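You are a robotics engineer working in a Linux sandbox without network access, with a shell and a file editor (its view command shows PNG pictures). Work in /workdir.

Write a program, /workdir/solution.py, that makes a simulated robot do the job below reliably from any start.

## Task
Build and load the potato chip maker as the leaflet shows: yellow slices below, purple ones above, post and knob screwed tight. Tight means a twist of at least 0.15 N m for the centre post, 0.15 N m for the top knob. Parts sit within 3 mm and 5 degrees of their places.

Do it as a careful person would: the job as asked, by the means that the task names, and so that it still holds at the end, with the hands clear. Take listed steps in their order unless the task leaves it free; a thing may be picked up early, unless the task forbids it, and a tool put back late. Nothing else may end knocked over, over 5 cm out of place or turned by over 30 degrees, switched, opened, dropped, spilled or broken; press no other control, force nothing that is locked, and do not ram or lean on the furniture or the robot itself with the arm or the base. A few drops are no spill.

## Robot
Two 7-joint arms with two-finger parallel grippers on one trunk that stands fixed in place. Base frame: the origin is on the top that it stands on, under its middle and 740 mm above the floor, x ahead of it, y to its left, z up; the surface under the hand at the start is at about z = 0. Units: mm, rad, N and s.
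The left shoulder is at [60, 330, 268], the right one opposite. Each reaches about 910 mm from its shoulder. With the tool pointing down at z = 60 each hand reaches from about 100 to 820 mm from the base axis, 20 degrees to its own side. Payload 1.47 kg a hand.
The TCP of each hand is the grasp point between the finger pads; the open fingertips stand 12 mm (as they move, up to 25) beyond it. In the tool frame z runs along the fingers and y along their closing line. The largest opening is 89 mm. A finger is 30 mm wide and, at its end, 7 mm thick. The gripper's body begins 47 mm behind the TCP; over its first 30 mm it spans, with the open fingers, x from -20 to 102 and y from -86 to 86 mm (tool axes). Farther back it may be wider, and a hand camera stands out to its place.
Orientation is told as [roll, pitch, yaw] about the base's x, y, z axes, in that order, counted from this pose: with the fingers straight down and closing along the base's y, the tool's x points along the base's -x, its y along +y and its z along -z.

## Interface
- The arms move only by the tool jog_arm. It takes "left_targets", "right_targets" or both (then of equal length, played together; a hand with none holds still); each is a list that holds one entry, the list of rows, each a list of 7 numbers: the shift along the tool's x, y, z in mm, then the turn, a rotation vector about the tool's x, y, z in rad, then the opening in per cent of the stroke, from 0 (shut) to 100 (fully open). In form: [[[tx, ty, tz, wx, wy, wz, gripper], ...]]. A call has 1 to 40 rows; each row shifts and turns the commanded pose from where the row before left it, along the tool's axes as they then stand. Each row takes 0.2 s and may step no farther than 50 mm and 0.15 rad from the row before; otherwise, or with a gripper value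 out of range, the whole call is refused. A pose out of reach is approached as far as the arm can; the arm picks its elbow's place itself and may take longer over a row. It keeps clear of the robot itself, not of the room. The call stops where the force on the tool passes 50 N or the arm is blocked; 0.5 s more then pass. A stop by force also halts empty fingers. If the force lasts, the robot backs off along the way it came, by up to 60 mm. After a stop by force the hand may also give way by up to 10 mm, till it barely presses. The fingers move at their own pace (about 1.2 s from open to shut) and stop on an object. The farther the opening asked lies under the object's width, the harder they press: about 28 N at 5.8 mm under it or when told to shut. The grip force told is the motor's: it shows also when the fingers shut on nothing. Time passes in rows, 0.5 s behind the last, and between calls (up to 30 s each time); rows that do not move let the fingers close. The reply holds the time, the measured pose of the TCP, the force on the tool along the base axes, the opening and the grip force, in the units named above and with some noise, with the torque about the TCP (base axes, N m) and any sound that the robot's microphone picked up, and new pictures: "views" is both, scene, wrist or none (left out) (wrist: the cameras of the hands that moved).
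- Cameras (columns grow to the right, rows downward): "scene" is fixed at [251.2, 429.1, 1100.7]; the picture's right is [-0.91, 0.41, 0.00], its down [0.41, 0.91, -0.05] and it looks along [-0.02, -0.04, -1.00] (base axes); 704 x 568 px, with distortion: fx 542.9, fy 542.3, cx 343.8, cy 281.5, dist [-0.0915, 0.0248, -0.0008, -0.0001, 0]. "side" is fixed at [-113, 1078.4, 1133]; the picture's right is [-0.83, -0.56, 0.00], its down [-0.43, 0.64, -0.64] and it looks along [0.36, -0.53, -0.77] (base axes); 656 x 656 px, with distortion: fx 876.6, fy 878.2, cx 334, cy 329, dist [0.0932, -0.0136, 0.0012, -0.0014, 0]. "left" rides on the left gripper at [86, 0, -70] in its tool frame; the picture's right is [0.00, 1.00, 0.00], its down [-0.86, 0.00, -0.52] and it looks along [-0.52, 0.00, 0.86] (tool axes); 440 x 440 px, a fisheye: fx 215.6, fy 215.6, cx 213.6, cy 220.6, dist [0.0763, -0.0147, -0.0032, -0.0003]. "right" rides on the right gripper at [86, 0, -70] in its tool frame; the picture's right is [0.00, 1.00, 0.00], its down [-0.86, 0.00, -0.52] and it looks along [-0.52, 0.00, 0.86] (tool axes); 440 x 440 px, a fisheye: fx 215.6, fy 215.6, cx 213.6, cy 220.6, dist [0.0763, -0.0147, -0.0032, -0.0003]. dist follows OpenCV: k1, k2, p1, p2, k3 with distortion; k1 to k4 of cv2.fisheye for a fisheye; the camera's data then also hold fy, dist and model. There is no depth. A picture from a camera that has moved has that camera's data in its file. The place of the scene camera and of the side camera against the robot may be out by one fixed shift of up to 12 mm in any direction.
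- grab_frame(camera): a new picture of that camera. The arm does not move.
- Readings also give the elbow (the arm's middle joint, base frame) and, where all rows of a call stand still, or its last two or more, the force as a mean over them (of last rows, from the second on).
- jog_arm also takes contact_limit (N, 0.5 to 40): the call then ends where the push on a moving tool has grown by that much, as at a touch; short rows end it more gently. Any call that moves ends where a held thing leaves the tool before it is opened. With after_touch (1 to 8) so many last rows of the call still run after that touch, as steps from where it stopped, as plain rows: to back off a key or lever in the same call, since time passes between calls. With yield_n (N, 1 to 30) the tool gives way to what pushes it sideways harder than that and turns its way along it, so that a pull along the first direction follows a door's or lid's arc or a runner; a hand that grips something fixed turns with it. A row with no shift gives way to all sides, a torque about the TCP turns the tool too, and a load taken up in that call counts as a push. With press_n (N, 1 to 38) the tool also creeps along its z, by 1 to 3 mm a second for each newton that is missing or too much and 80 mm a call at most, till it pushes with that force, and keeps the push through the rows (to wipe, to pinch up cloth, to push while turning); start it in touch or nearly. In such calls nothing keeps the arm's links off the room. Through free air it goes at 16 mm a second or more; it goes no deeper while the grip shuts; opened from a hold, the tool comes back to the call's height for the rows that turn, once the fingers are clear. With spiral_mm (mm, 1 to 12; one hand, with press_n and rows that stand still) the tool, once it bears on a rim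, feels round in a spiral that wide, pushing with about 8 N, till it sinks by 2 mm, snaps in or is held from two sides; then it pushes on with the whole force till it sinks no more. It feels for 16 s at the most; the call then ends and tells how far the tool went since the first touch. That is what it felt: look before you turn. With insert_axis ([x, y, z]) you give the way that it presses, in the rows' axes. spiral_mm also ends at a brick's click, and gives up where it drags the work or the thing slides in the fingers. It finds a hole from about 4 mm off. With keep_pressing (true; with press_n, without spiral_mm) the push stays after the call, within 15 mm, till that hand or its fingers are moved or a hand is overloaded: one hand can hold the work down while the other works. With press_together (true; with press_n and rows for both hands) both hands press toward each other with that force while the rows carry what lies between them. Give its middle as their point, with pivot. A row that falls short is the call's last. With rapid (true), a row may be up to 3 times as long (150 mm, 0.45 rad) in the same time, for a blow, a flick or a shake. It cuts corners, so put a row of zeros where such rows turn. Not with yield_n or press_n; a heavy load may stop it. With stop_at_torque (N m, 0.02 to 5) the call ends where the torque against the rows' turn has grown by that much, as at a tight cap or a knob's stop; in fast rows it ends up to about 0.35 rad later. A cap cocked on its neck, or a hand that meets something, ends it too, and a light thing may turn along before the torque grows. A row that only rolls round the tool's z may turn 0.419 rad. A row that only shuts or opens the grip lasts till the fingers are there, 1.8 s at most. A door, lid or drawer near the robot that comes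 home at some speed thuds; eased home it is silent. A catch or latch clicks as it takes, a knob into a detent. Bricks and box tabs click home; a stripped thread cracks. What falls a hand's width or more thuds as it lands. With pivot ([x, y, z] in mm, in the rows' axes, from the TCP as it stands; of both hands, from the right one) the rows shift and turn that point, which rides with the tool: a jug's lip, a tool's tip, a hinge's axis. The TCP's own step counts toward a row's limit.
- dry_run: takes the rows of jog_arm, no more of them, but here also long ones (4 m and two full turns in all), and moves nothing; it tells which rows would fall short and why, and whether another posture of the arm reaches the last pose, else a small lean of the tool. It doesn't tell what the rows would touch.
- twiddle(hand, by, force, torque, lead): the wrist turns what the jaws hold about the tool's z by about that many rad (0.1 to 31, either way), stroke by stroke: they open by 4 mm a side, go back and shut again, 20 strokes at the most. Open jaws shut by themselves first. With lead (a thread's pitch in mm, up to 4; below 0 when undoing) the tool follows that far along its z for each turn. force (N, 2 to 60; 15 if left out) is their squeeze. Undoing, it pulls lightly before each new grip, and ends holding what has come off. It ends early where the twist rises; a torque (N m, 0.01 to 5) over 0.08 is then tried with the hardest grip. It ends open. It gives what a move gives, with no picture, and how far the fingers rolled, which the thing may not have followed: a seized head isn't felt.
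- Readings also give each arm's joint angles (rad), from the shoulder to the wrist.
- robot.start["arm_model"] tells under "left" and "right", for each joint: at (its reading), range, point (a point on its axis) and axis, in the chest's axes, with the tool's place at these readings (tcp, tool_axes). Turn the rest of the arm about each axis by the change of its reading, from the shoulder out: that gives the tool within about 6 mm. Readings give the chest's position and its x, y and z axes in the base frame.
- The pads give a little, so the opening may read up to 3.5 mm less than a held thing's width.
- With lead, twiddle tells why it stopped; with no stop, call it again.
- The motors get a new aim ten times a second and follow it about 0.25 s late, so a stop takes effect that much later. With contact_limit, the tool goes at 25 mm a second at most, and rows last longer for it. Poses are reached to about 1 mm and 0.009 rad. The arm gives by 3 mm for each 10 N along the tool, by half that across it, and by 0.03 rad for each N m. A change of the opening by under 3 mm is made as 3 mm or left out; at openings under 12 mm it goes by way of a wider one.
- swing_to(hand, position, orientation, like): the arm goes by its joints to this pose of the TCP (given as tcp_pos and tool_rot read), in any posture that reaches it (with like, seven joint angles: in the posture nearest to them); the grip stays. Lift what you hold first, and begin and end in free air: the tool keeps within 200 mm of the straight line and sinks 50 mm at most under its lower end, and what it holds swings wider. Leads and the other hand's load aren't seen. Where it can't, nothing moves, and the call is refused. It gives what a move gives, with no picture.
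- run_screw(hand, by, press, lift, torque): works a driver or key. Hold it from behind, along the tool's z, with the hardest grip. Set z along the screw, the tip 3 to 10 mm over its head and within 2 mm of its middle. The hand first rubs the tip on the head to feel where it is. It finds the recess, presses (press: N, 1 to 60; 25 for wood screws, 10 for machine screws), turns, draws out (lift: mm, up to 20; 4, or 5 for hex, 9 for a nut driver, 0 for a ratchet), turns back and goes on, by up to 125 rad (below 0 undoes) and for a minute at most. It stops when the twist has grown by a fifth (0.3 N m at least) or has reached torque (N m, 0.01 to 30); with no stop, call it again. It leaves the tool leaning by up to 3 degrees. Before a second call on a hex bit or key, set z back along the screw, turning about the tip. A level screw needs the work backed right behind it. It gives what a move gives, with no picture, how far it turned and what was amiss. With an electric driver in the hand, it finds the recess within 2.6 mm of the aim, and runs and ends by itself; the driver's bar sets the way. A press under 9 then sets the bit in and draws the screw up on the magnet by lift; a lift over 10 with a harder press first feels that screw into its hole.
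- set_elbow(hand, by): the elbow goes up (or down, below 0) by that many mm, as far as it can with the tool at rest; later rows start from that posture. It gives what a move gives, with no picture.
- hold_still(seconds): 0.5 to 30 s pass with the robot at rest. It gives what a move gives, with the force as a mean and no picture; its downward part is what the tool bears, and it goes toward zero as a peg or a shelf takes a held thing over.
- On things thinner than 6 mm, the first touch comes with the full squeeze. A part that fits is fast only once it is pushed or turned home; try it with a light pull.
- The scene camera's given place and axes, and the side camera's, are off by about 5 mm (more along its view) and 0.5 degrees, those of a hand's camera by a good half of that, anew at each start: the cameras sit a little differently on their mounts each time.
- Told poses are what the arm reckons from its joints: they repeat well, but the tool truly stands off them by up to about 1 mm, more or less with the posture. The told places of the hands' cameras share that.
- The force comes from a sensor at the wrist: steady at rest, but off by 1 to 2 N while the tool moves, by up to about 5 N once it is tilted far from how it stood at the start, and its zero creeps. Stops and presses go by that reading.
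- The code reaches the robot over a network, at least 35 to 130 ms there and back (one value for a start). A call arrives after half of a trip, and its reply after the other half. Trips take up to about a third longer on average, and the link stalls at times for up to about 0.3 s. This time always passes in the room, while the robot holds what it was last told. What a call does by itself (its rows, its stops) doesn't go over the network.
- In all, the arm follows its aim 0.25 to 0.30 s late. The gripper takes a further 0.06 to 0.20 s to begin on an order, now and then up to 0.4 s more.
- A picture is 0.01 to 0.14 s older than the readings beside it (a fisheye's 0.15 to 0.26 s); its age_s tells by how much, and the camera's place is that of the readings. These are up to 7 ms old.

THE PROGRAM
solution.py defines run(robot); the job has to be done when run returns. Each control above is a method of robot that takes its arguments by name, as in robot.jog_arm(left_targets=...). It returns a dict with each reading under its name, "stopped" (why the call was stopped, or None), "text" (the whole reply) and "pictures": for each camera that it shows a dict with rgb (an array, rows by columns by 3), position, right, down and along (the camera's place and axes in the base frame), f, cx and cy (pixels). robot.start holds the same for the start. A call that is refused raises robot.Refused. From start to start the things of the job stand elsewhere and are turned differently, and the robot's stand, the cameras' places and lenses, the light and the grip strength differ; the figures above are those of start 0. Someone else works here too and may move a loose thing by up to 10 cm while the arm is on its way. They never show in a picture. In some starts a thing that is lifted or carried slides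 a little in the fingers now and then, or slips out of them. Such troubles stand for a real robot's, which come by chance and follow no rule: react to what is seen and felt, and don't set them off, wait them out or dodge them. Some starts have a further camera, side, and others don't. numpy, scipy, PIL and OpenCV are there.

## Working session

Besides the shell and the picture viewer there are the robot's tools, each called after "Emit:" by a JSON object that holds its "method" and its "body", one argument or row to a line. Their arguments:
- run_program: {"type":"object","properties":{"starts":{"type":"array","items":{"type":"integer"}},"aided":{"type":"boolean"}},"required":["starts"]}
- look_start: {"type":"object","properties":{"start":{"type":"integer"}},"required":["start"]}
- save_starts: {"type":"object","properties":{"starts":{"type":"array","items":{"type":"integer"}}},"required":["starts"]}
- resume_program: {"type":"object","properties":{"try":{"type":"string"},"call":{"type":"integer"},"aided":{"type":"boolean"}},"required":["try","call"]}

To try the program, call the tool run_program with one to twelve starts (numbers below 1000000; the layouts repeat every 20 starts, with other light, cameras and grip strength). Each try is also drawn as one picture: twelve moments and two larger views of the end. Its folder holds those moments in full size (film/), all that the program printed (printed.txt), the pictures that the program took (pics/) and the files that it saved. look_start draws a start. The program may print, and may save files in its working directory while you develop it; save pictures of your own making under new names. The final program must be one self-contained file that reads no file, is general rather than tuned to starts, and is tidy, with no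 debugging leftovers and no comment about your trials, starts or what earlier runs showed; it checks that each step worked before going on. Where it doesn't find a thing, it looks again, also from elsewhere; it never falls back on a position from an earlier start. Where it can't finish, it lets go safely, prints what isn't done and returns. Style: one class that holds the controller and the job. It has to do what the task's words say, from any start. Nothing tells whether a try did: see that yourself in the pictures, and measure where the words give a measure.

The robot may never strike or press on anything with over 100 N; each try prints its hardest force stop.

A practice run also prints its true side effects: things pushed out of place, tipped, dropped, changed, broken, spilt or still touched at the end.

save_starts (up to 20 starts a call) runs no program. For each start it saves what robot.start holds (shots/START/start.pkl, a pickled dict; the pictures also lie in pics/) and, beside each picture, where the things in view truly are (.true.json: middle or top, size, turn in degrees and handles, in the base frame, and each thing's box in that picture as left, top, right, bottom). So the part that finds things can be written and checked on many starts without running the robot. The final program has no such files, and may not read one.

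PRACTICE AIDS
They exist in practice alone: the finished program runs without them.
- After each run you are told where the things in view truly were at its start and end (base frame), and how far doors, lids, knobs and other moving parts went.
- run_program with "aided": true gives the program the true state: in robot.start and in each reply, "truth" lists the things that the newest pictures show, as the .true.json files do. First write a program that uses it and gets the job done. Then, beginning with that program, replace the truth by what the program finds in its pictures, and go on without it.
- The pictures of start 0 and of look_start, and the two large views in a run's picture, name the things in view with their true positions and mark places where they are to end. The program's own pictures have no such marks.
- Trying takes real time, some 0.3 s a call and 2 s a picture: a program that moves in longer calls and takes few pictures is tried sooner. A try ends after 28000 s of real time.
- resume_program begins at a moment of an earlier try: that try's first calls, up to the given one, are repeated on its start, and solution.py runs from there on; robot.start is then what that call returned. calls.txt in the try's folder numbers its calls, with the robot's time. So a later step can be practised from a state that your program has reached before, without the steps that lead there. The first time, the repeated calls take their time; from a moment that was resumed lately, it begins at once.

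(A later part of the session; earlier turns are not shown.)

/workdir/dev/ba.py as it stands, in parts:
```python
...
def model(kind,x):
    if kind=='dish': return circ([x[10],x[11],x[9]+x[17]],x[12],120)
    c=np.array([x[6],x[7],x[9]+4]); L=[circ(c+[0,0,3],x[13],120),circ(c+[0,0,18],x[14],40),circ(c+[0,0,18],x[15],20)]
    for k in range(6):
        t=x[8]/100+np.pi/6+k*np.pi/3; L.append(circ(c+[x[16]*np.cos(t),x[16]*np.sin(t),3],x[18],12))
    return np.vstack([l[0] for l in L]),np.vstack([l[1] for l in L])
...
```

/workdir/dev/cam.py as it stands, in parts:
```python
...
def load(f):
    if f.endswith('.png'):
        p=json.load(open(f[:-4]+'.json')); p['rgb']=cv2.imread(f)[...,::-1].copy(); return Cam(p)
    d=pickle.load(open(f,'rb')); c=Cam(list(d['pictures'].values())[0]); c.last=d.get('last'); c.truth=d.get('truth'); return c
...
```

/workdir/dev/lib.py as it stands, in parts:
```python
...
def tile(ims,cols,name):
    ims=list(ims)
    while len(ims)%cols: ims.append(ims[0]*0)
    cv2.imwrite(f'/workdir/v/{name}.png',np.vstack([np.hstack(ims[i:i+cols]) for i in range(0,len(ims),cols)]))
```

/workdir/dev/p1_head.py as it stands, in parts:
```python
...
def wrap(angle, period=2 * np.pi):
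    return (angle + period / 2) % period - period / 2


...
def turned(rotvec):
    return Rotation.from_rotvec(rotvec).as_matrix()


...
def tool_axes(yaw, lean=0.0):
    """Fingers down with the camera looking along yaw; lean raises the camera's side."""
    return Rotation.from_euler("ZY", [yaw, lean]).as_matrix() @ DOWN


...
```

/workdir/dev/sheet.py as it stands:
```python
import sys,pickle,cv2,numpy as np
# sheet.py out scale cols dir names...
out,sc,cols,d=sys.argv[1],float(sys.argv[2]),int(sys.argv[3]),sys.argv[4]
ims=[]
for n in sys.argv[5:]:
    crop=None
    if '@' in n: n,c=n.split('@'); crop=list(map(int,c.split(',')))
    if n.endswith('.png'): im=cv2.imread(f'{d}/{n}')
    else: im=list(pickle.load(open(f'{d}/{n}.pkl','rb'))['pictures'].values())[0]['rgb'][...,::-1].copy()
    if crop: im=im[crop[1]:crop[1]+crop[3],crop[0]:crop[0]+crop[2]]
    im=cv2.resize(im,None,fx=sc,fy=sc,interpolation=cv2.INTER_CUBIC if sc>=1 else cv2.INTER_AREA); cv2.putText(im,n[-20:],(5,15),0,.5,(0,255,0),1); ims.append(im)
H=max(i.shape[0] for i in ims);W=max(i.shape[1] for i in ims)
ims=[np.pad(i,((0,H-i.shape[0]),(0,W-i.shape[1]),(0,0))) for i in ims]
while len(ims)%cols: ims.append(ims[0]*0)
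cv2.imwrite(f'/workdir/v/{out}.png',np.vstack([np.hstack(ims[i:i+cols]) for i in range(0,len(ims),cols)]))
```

View /workdir/v/a.png

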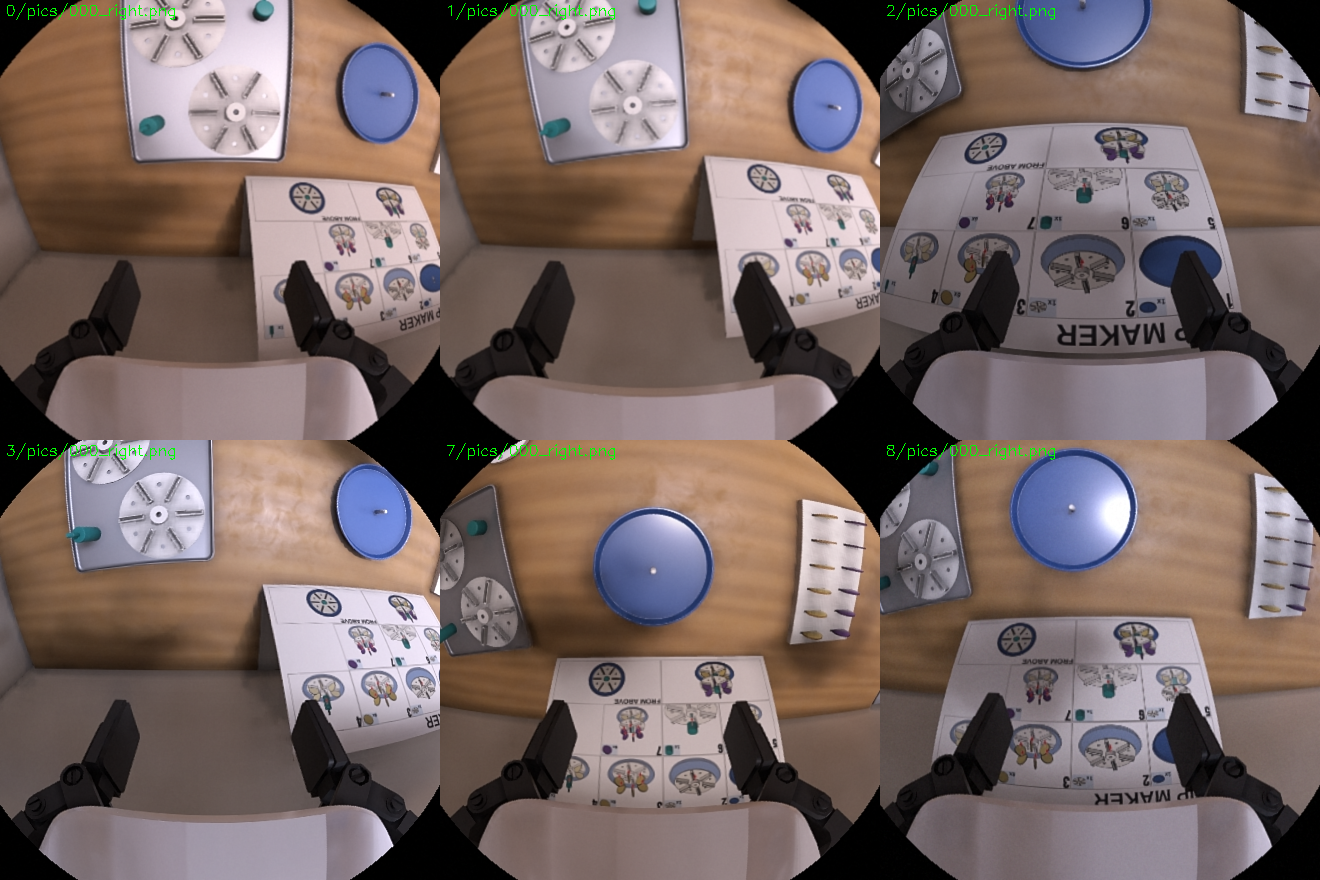

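```bash
cd /workdir && python3 - <<'EOF'
import pickle,numpy as np
for s in range(20):
    d=pickle.load(open(f'/workdir/shots/{s}/start.pkl','rb'))
    print(s,d['pictures']['scene']['position'],d['pictures']['side']['position'],d['left_joint angles'],d['right_joint angles'])
EOF
head -40 runs/005_start4/log.txt | cut -c1-230; python3 dev/sheet.py a 0.6 4 shots 0/pics/000_side.png 1/pics/000_side.png 2/pics/000_side.png 3/pics/000_side.png 6/pics/000_side.png 7/pics/000_side.png 12/pics/000_side.png 17/pics/000_side.png
```

```text
0 [ 251.2  429.1 1100.7] [-113.  1078.4 1133. ] [-1.511, -0.262, -0.033, 1.965, -0.009, 1.438, 1.599] [0.508, 0.147, 0.195, 1.651, -0.028, 1.346, -2.435]
1 [ -27.6  476.  1091.7] [445.  889.5 891.1] [-1.497, -0.264, -0.047, 2.136, -0.012, 1.267, 1.602] [0.527, 0.166, 0.19, 1.552, -0.031, 1.428, -2.423]
2 [ 135.9 -383.9 1438.6] [-373.1 1242.  1075.3] [-1.056, -0.48, 0.684, 2.194, 0.304, 1.339, 2.642] [0.19, 0.41, 0.49, 1.412, -0.192, 1.368, -2.457]
3 [ 111.1  236.9 1138.5] [-1529.5  2363.6   820.3] [-1.524, -0.246, -0.023, 2.225, -0.007, 1.162, 1.597] [0.592, 0.204, 0.152, 1.478, -0.031, 1.461, -2.398]
4 [ -26.3  -19.1 1102.4] [-127.4  688.8 1228.3] [-0.84, -0.304, 0.394, 2.222, 0.124, 1.204, 2.637] [0.744, 0.052, 0.098, 1.829, -0.005, 1.26, -2.299]
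5 [ 206.3  414.  1148.8] [-287.4 1049.   382.3] [-1.524, -0.26, -0.024, 2.164, -0.007, 1.237, 1.597] [0.757, 0.351, 0.077, 1.496, -0.026, 1.297, -2.307]
6 [  21.4 -140.  1092.2] [-464.7  409.8 1060.6] [0.836, -0.258, -0.162, 2.053, -0.044, 1.344, -2.454] [1.244, -0.845, -0.714, 2.272, -0.515, 1.574, -2.423]
7 [ 204.2 -215.7 1138.9] [-105.2  414.2  901.1] [1.433, -0.703, -0.841, 2.196, -0.506, 1.473, -2.36] [0.738, -0.225, -0.065, 2.094, -0.017, 1.274, -2.464]
8 [ 413.5   76.2 1127.2] [-50.1 803.4 635.3] [-0.668, -0.646, 0.264, 2.238, 0.157, 1.532, 2.679] [0.583, 0.206, 0.164, 1.6, -0.035, 1.339, -2.391]
9 [  12.7  264.9 1160.1] [ 501.4 1015.6  720.7] [-1.515, -0.26, -0.03, 2.159, -0.009, 1.243, 1.599] [0.668, 0.393, 0.099, 1.415, -0.04, 1.335, -2.372]
10 [-140.   487.1 1399.7] [ 272.2 1043.7 1210.9] [-1.515, -0.262, -0.033, 2.145, -0.009, 1.258, 1.6] [0.785, 0.129, 0.113, 1.609, -0.014, 1.403, -2.243]
11 [ 350.5  -19.2 1490.5] [-77.5 604.7 837.2] [-0.771, -0.654, 0.375, 2.241, 0.223, 1.52, 2.662] [0.826, 0.127, 0.068, 1.574, -0.009, 1.442, -2.25]
12 [-151.8  376.  1443.5] [  82.  1052.8  677. ] [-1.555, -0.25, 0.003, 2.215, 0.002, 1.176, 1.59] [0.496, 0.291, 0.234, 1.552, -0.07, 1.306, -2.402]
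13 [ 343.9   70.8 1124.5] [-1022.8  1325.4  1485.2] [-0.81, -0.494, 0.298, 2.187, 0.141, 1.431, 2.576] [0.771, 0.113, 0.115, 1.644, -0.014, 1.384, -2.251]
14 [ 310.   282.4 1088.4] [-39.  711.1 735.6] [-1.096, -0.433, 0.665, 2.072, 0.265, 1.424, 2.625] [0.529, 0.182, 0.201, 1.553, -0.037, 1.412, -2.405]
15 [  76.3  181.  1072.3] [  98.7 1009.   731.6] [-1.531, -0.248, -0.017, 2.222, -0.005, 1.168, 1.595] [0.702, 0.291, 0.086, 1.628, -0.026, 1.222, -2.347]
16 [ 389.3  453.6 1088.7] [-329.5  979.6  520.5] [-1.517, -0.262, -0.03, 1.965, -0.007, 1.438, 1.599] [0.735, 0.346, 0.098, 1.518, -0.033, 1.279, -2.306]
17 [  22.2 -171.4 1114.7] [121.2 633.2 631.9] [0.689, -0.241, -0.244, 2.136, -0.061, 1.241, -2.669] [1.361, -0.649, -0.817, 2.229, -0.464, 1.412, -2.409]
18 [ 251.   221.5 1132.2] [-34.9 755.6 744.3] [-0.586, -0.361, 0.065, 2.152, 0.023, 1.349, 2.609] [0.496, 0.138, 0.201, 1.559, -0.028, 1.449, -2.445]
19 [ 336.6   46.  1145.2] [-265.6 1232.   842.5] [-0.641, -0.361, 0.016, 2.053, 0.005, 1.45, 2.515] [0.695, 0.267, 0.084, 1.585, -0.023, 1.292, -2.361]
  go [342.   1. 150.]
 right t 1.5 [341.3, 0.6, 150.2] [-0.003, 0.0, -0.302] F [-0.2, 0.1, 0.3] M [-0.03, -0.03, 0.0] w 88.7 0.0 q [0.744, -0.012, 0.122, 2.293, 0.002, 0.864, -1.976] None 
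  go [361.1  -4.9 120. ]
 right t 2.3 [361.3, -4.5, 119.9] [-0.001, 0.003, -0.302] F [-0.1, 0.3, -0.1] M [-0.02, -0.02, 0.0] w 88.7 0.0 q [0.719, 0.07, 0.105, 2.295, -0.007, 0.78, -2.011] None 
 right t 3.2 [361.0, -5.4, 119.8] [0.0, 0.002, -0.304] F [-0.4, 0.0, 0.0] M [0.0, -0.05, 0.0] w 88.7 0.0 q [0.719, 0.066, 0.105, 2.3, -0.007, 0.777, -2.011] None 
  go [351.6  -2.   62. ]
 right t 4.4 [351.3, -2.2, 61.9] [0.0, 0.002, -0.302] F [-0.4, 0.0, 0.4] M [0.01, -0.07, 0.0] w 88.7 0.1 q [0.726, 0.183, 0.115, 2.354, -0.035, 0.606, -1.97] None 
 right t 5.2 [351.3, -2.2, 61.9] [0.0, 0.002, -0.304] F [-0.2, -0.1, 0.2] M [0.02, -0.04, 0.0] w 88.7 0.0 q [0.726, 0.183, 0.115, 2.356, -0.033, 0.606, -1.97] None 
  go [339.7  -8.7  62. ]
 right t 8.2 [339.6, -8.9, 61.5] [0.0, 0.004, -1.801] F [-0.1, 0.0, 0.0] M [0.0, -0.02, 0.0] w 88.7 0.1 q [0.852, 0.147, 0.002, 2.407, 0.002, 0.585, -0.487] None 
 right t 9.1 [339.8, -8.9, 61.5] [0.0, 0.003, -1.798] F [0.0, 0.2, 0.2] M [-0.03, 0.0, -0.01] w 88.7 0.0 q [0.852, 0.147, 0.002, 2.407, 0.002, 0.585, -0.49] None 
  go [332.1   2.6  62. ]
 right t 12.1 [332.3, 2.7, 61.8] [-0.002, 0.002, 2.981] F [0.1, 0.1, 0.0] M [-0.01, 0.02, 0.0] w 88.7 0.0 q [1.077, 0.161, -0.19, 2.391, 0.054, 0.592, 1.007] None 
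 right t 13.0 [332.3, 2.7, 62.0] [-0.002, 0.002, 2.981] F [-0.1, 0.1, 0.0] M [0.0, -0.01, 0.0] w 88.7 0.1 q [1.075, 0.159, -0.188, 2.391, 0.052, 0.592, 1.007] None 
  go [302.5   7.3 110. ]
 right t 14.2 [302.1, 6.4, 109.8] [-0.002, 0.003, 2.981] F [-0.4, 0.2, 0.1] M [-0.05, -0.05, 0.0] w 88.7 0.0 q [1.11, 0.0, -0.162, 2.416, -0.003, 0.723, 1.112] None 
 right t 15.0 [302.4, 6.8, 109.9] [-0.002, 0.002, 2.981] F [-0.2, 0.1, 0.2] M [-0.01, -0.02, 0.01] w 88.7 0.1 q [1.11, 0.002, -0.162, 2.414, -0.002, 0.724, 1.11] None 
  go [342.   1. 150.]
 right t 18.0 [342.0, 0.2, 149.6] [0.002, 0.004, -1.799] F [-0.2, 0.3, -0.1] M [-0.05, -0.03, 0.01] w 88.7 0.1 q [1.033, -0.017, -0.169, 2.302, -0.003, 0.852, -0.476] None 
 right t 18.9 [341.7, 0.2, 149.5] [0.002, 0.003, -1.801] F [-0.2, 0.1, 0.2] M [-0.02, -0.03, 0.01] w 88.7 0.2 q [1.033, -0.017, -0.169, 2.302, -0.005, 0.852, -0.471] None 
 right t 20.7 [341.7, 0.2, 149.4] [0.002, 0.003, -1.801] F [-0.2, 0.2, 0.1] M [-0.04, -0.03, 0.01] w 52.7 0.1 q [1.033, -0.017, -0.169, 2.302, -0.005, 0.852, -0.471] None 
 right t 21.6 [341.7, 0.2, 149.4] [0.002, 0.003, -1.801] F [-0.2, 0.1, 0.1] M [-0.02, -0.03, 0.01] w 52.7 0.0 q [1.033, -0.017, -0.169, 2.302, -0.005, 0.852, -0.471] None 
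 right t 23.4 [341.7, 0.2, 149.4] [0.002, 0.003, -1.801] F [-0.2, 0.0, 0.2] M [-0.01, -0.04, 0.0] w 36.0 0.1 q [1.033, -0.017, -0.169, 2.302, -0.005, 0.852, -0.471] None 
 right t 24.2 [341.7, 0.2, 149.4] [0.002, 0.003, -1.801] F [-0.3, 0.1, 0.1] M [-0.02, -0.04, 0.01] w 36.0 0.0 q [1.033, -0.017, -0.169, 2.302, -0.005, 0.852, -0.471] None 
 right t 25.6 [341.7, 0.2, 149.4] [0.002, 0.003, -1.801] F [-0.3, 0.2, 0.0] M [-0.03, -0.04, 0.0] w 18.0 0.0 q [1.033, -0.017, -0.169, 2.302, -0.005, 0.852, -0.471] None 
 right t 26.5 [341.7, 0.2, 149.4] [0.002, 0.003, -1.801] F [-0.1, 0.1, 0.0] M [-0.03, -0.02, 0.01] w 18.0 0.1 q [1.033, -0.017, -0.169, 2.302, -0.005, 0.852, -0.471] None 
 right t 27.9 [341.7, 0.2, 149.3] [0.002, 0.003, -1.801] F [-0.2, 0.1, 0.1] M [-0.02, -0.04, 0.01] w 0.0 22.8 q [1.033, -0.017, -0.169, 2.302, -0.005, 0.852, -0.471] None 
 right t 28.8 [341.7, 0.3, 149.4] [0.002, 0.003, -1.801] F [-0.3, 0.1, 0.1] M [-0.02, -0.04, 0.01] w 0.0 22.5 q [1.033, -0.017, -0.169, 2.302, -0.005, 0.852, -0.471] None 
  go [342.   1.  90.]
 right t 29.9 [342.5, 0.9, 89.7] [0.0, -0.001, -1.801] F [0.3, 0.4, 0.4] M [-0.07, 0.05, 0.01] w 0.0 22.3 q [1.021, 0.108, -0.155, 2.353, 0.026, 0.684, -0.494] None 
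  go [342.   1.  69.]
 right t 30.8 [341.9, 0.1, 68.6] [0.0, -0.001, -1.803] F [0.1, 0.1, 0.3] M [-0.03, 0.02, 0.0] w 0.0 22.9 q [1.016, 0.155, -0.15, 2.368, 0.038, 0.621, -0.504] None 
  go [342.   1.  57.]
 right t 33.3 [341.9, 0.7, 65.5] [0.0, -0.001, -1.801] F [-0.1, 0.1, 0.4] M [-0.03, -0.01, 0.01] w 0.0 22.7 q [1.014, 0.164, -0.147, 2.37, 0.04, 0.613, -0.504] stopped in row 9 (right hand): the force on the tool changed by as muc
 right t 34.6 [342.0, 0.8, 65.5] [0.0, -0.001, -1.801] F [-0.3, -0.1, 0.7] M [-0.01, -0.03, 0.01] w 0.0 22.2 q [1.014, 0.164, -0.147, 2.368, 0.042, 0.611, -0.504] None 
PROBE stud right t 34.6 [342.0, 0.8, 65.5] [0.0, -0.001, -1.801] F [-0.3, -0.1, 0.7] M [-0.01, -0.03, 0.01] w 0.0 22.2 q [1.014, 0.164, -0.147, 2.368, 0.042, 0.611, -0.504] None 
  go [342.   1. 100.]
 right t 35.6 [341.9, 0.6, 99.9] [0.0, 0.0, -1.803] F [0.0, 0.2, 0.2] M [-0.04, 0.01, 0.01] w 0.0 22.4 q [1.011, 0.084, -0.147, 2.349, 0.017, 0.71, -0.489] None 
  go [342. -44.  59.]
 right t 36.7 [342.1, -44.2, 58.9] [0.0, 0.0, -1.801] F [-0.2, 0.1, 0.2] M [-0.04, -0.02, 0.01] w 0.0 22.3 q [0.963, 0.089, -0.168, 2.494, 0.028, 0.559, -0.569] None 
```

View /workdir/v/a.png

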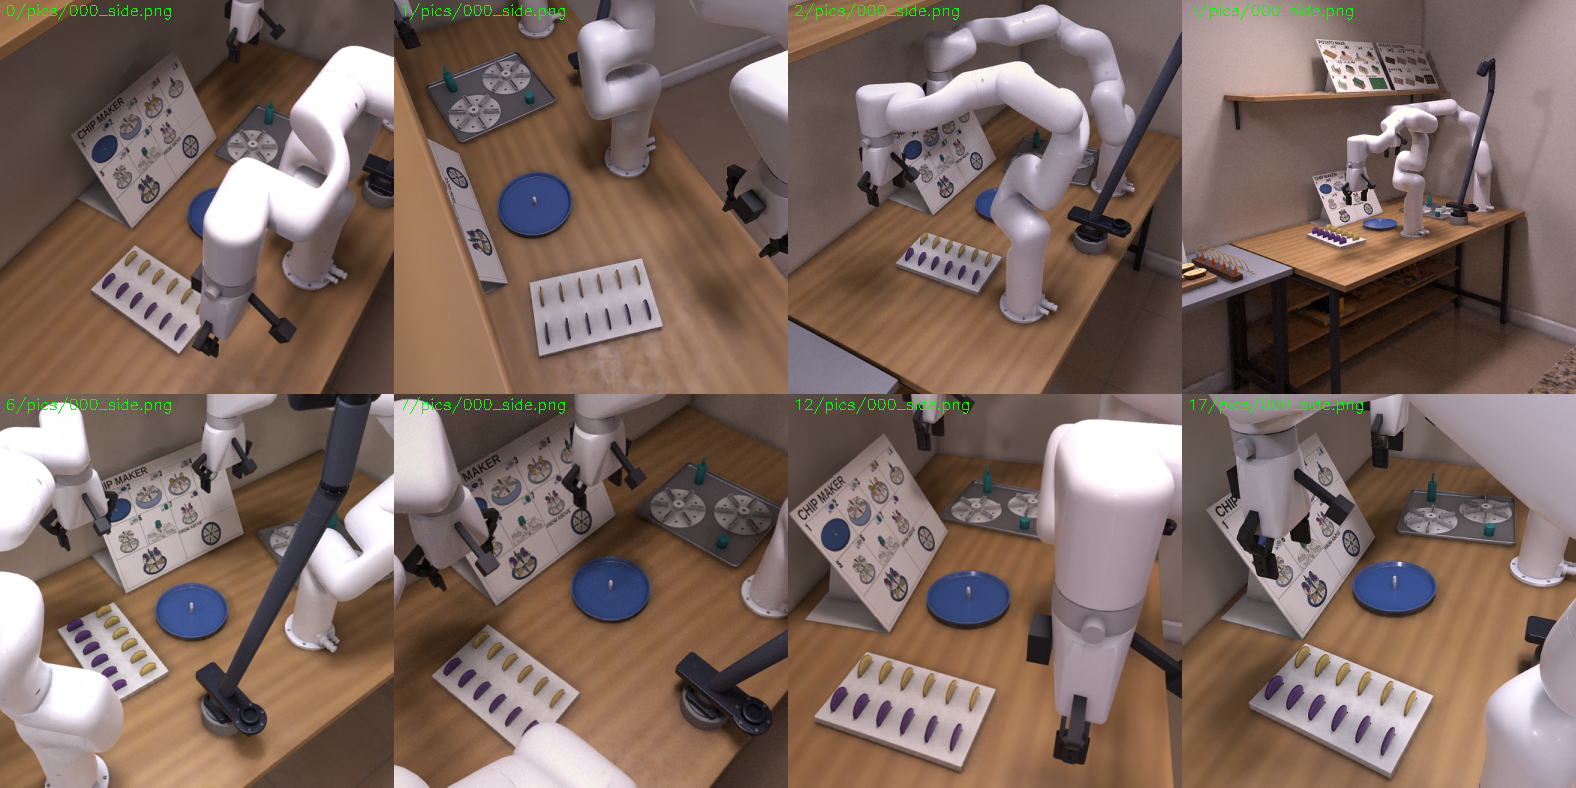

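```bash
cd /workdir && cat >> dev/p1_head.py <<'EOF'


def joint_angles(model, chest, poses):
    """An arm's elbow-up joint angles for tool poses; NaN for those out of its reach."""
    at, axes, points = (np.array(model[key], float) for key in ("at", "axis", "point"))
    targets, rotations = (np.array(column) for column in zip(*poses))
    out = targets - chest - points[0]
    azimuth = np.arctan2(out[:, 1], out[:, 0])
    roll = wrap(np.arctan2(rotations[:, 1, 0], rotations[:, 0, 0]) - azimuth)
    angles = np.tile([0, 0, 0, 2.2, 0, 0.9, 0], (len(poses), 1))
    angles[:, 0], angles[:, 6] = azimuth * axes[0, 2], -roll * axes[0, 2]
    for _ in range(40):
        frame, origin, lines = np.tile(np.eye(3), (len(poses), 1, 1)), np.tile(chest, (len(poses), 1)), []
        for joint in range(7):
            axis, point = frame @ axes[joint], frame @ points[joint] + origin
            frame = turned(axis * (angles[:, [joint]] - at[joint])) @ frame
            origin = point - frame @ points[joint]
            lines.append((axis * (joint != 2), point))
        tcp = frame @ np.array(model["tcp"]) + origin
        turns = Rotation.from_matrix(rotations @ np.array(model["tool_axes"]) @ frame.swapaxes(1, 2)).as_rotvec()
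        miss = np.hstack([(targets - tcp) / 200, turns])
        slopes = np.stack([np.hstack([np.cross(axis, tcp - point) / 200, axis]) for axis, point in lines], 1)
        steps = np.linalg.solve(slopes @ slopes.swapaxes(1, 2) + 0.003 * np.eye(7), slopes @ miss[..., None])[..., 0]
        angles += steps / np.maximum(1, np.abs(steps).max(1, keepdims=True) / 0.25)
    return np.where(np.abs(miss).max(1, keepdims=True) < 0.005, angles, np.nan)
EOF
cat > dev/t5.py <<'EOF'
from lib import *
d=pickle.load(open('/workdir/shots/4/start.pkl','rb')); ch=np.array(d['chest position'])
print(joint_angles(d['arm_model']['right'],ch,[(np.array([339.7,-8.7,62]),tool_axes(-1.8))]),'want [0.852, 0.147, 0.002, 2.407, 0.002, 0.585, -0.487]')
print(tool_axes(0,0.3))
t=time.time()
for r in (150,160,173,190,210,225):
  for yaw in (np.pi/2,np.pi):
    ls=np.radians([-20,-10,0,10,20,30,40])
    ps=[(np.array([60+r,330,28])-28.5*tool_axes(yaw,l)[:,2],tool_axes(yaw,l)) for l in ls]
    q=joint_angles(d['arm_model']['left'],ch,ps); print(r,round(yaw,2),'j4',q[:,3],'j5',q[:,4],'j6',q[:,5],'j7',q[:,6])
print(time.time()-t)
for z in (50,200):
  ps=[(np.array([60+r,330,z]),tool_axes(np.pi)) for r in (620,640,660,670,680,690,700,710)]
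  print(joint_angles(d['arm_model']['left'],ch,ps)[:,3])
EOF
cd dev; python3 t5.py
```

```text
[[ 0.85  0.15  0.    2.4   0.    0.59 -0.49]] want [0.852, 0.147, 0.002, 2.407, 0.002, 0.585, -0.487]
[[-0.96  0.   -0.3 ]
 [ 0.    1.    0.  ]
 [ 0.3   0.   -0.96]]
150 1.57 j4 [3.24 3.32 3.35 3.32 3.24 3.14 3.02] j5 [-0.38 -0.2  -0.    0.2   0.38  0.5   0.56] j6 [0.96 0.99 1.02 0.99 0.96 0.98 1.04] j7 [-0.85 -1.2  -1.57 -1.94 -2.29 -2.58 -2.79]
150 3.14 j4 [3.01 3.17 3.35  nan  nan  nan 3.86] j5 [-0. -0. -0. nan nan nan  0.] j6 [ 0.94  0.9   1.02   nan   nan   nan -0.81] j7 [-0. -0. -0. nan nan nan  0.]
160 1.57 j4 [3.21 3.29 3.31 3.29 3.21 3.11 3.  ] j5 [-0.41 -0.22 -0.    0.22  0.41  0.53  0.58] j6 [0.9  0.9  0.91 0.9  0.9  0.95 1.03] j7 [-0.85 -1.2  -1.57 -1.94 -2.29 -2.57 -2.78]
160 3.14 j4 [2.98 3.14 3.31  nan  nan 3.62 3.83] j5 [-0.   -0.   -0.     nan   nan -0.01  0.  ] j6 [ 0.92  0.86  0.91   nan   nan -1.18 -0.77] j7 [-0.   -0.   -0.     nan   nan -0.01  0.  ]
173 1.57 j4 [3.17 3.24 3.27 3.24 3.17 3.08 2.97] j5 [-0.44 -0.24 -0.    0.24  0.44  0.56  0.62] j6 [0.84 0.81 0.8  0.81 0.84 0.92 1.01] j7 [-0.86 -1.2  -1.57 -1.94 -2.29 -2.56 -2.76]
173 3.14 j4 [2.93 3.1  3.27 3.53  nan  nan 3.8 ] j5 [-0. -0. -0.  0. nan nan  0.] j6 [ 0.91  0.82  0.8   1.43   nan   nan -0.71] j7 [-0. -0. -0. -0. nan nan -0.]
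190 1.57 j4 [3.12 3.19 3.21 3.19 3.12 3.03 2.92] j5 [-0.47 -0.26 -0.    0.26  0.47  0.6   0.65] j6 [0.78 0.72 0.7  0.72 0.78 0.88 1.  ] j7 [-0.86 -1.2  -1.57 -1.94 -2.28 -2.55 -2.75]
190 3.14 j4 [2.88 3.04 3.21 3.4   nan  nan 3.77] j5 [-0. -0. -0.  0. nan nan  0.] j6 [ 0.9   0.78  0.7   0.8    nan   nan -0.61] j7 [-0. -0. -0. -0. nan nan -0.]
210 1.57 j4 [3.06 3.12 3.14 3.12 3.06 2.97 2.87] j5 [-0.51 -0.29 -0.    0.29  0.51  0.64  0.69] j6 [0.73 0.65 0.62 0.65 0.73 0.85 0.98] j7 [-0.86 -1.19 -1.57 -1.95 -2.28 -2.54 -2.73]
210 3.14 j4 [2.81 2.98 3.14 3.32  nan  nan 3.73] j5 [-0. -0. -0.  0. nan nan  0.] j6 [ 0.89  0.75  0.62  0.55   nan   nan -0.46] j7 [-0. -0. -0. -0. nan nan -0.]
225 1.57 j4 [3.01 3.07 3.09 3.07 3.01 2.93 2.83] j5 [-0.53 -0.3  -0.    0.3   0.53  0.66  0.71] j6 [0.71 0.61 0.58 0.61 0.71 0.84 0.98] j7 [-0.86 -1.19 -1.57 -1.95 -2.28 -2.54 -2.72]
225 3.14 j4 [2.76 2.93 3.09 3.26 3.46  nan 3.72] j5 [-0. -0. -0.  0.  0. nan  0.] j6 [ 0.89  0.73  0.58  0.45  0.44   nan -0.31] j7 [-0. -0. -0. -0. -0. nan -0.]
0.18184232711791992
[1.55 1.43 1.3  1.22 1.14 1.05 0.95 0.82]
[1.38 1.25 1.09 1.   0.89 0.74 0.4   nan]
```

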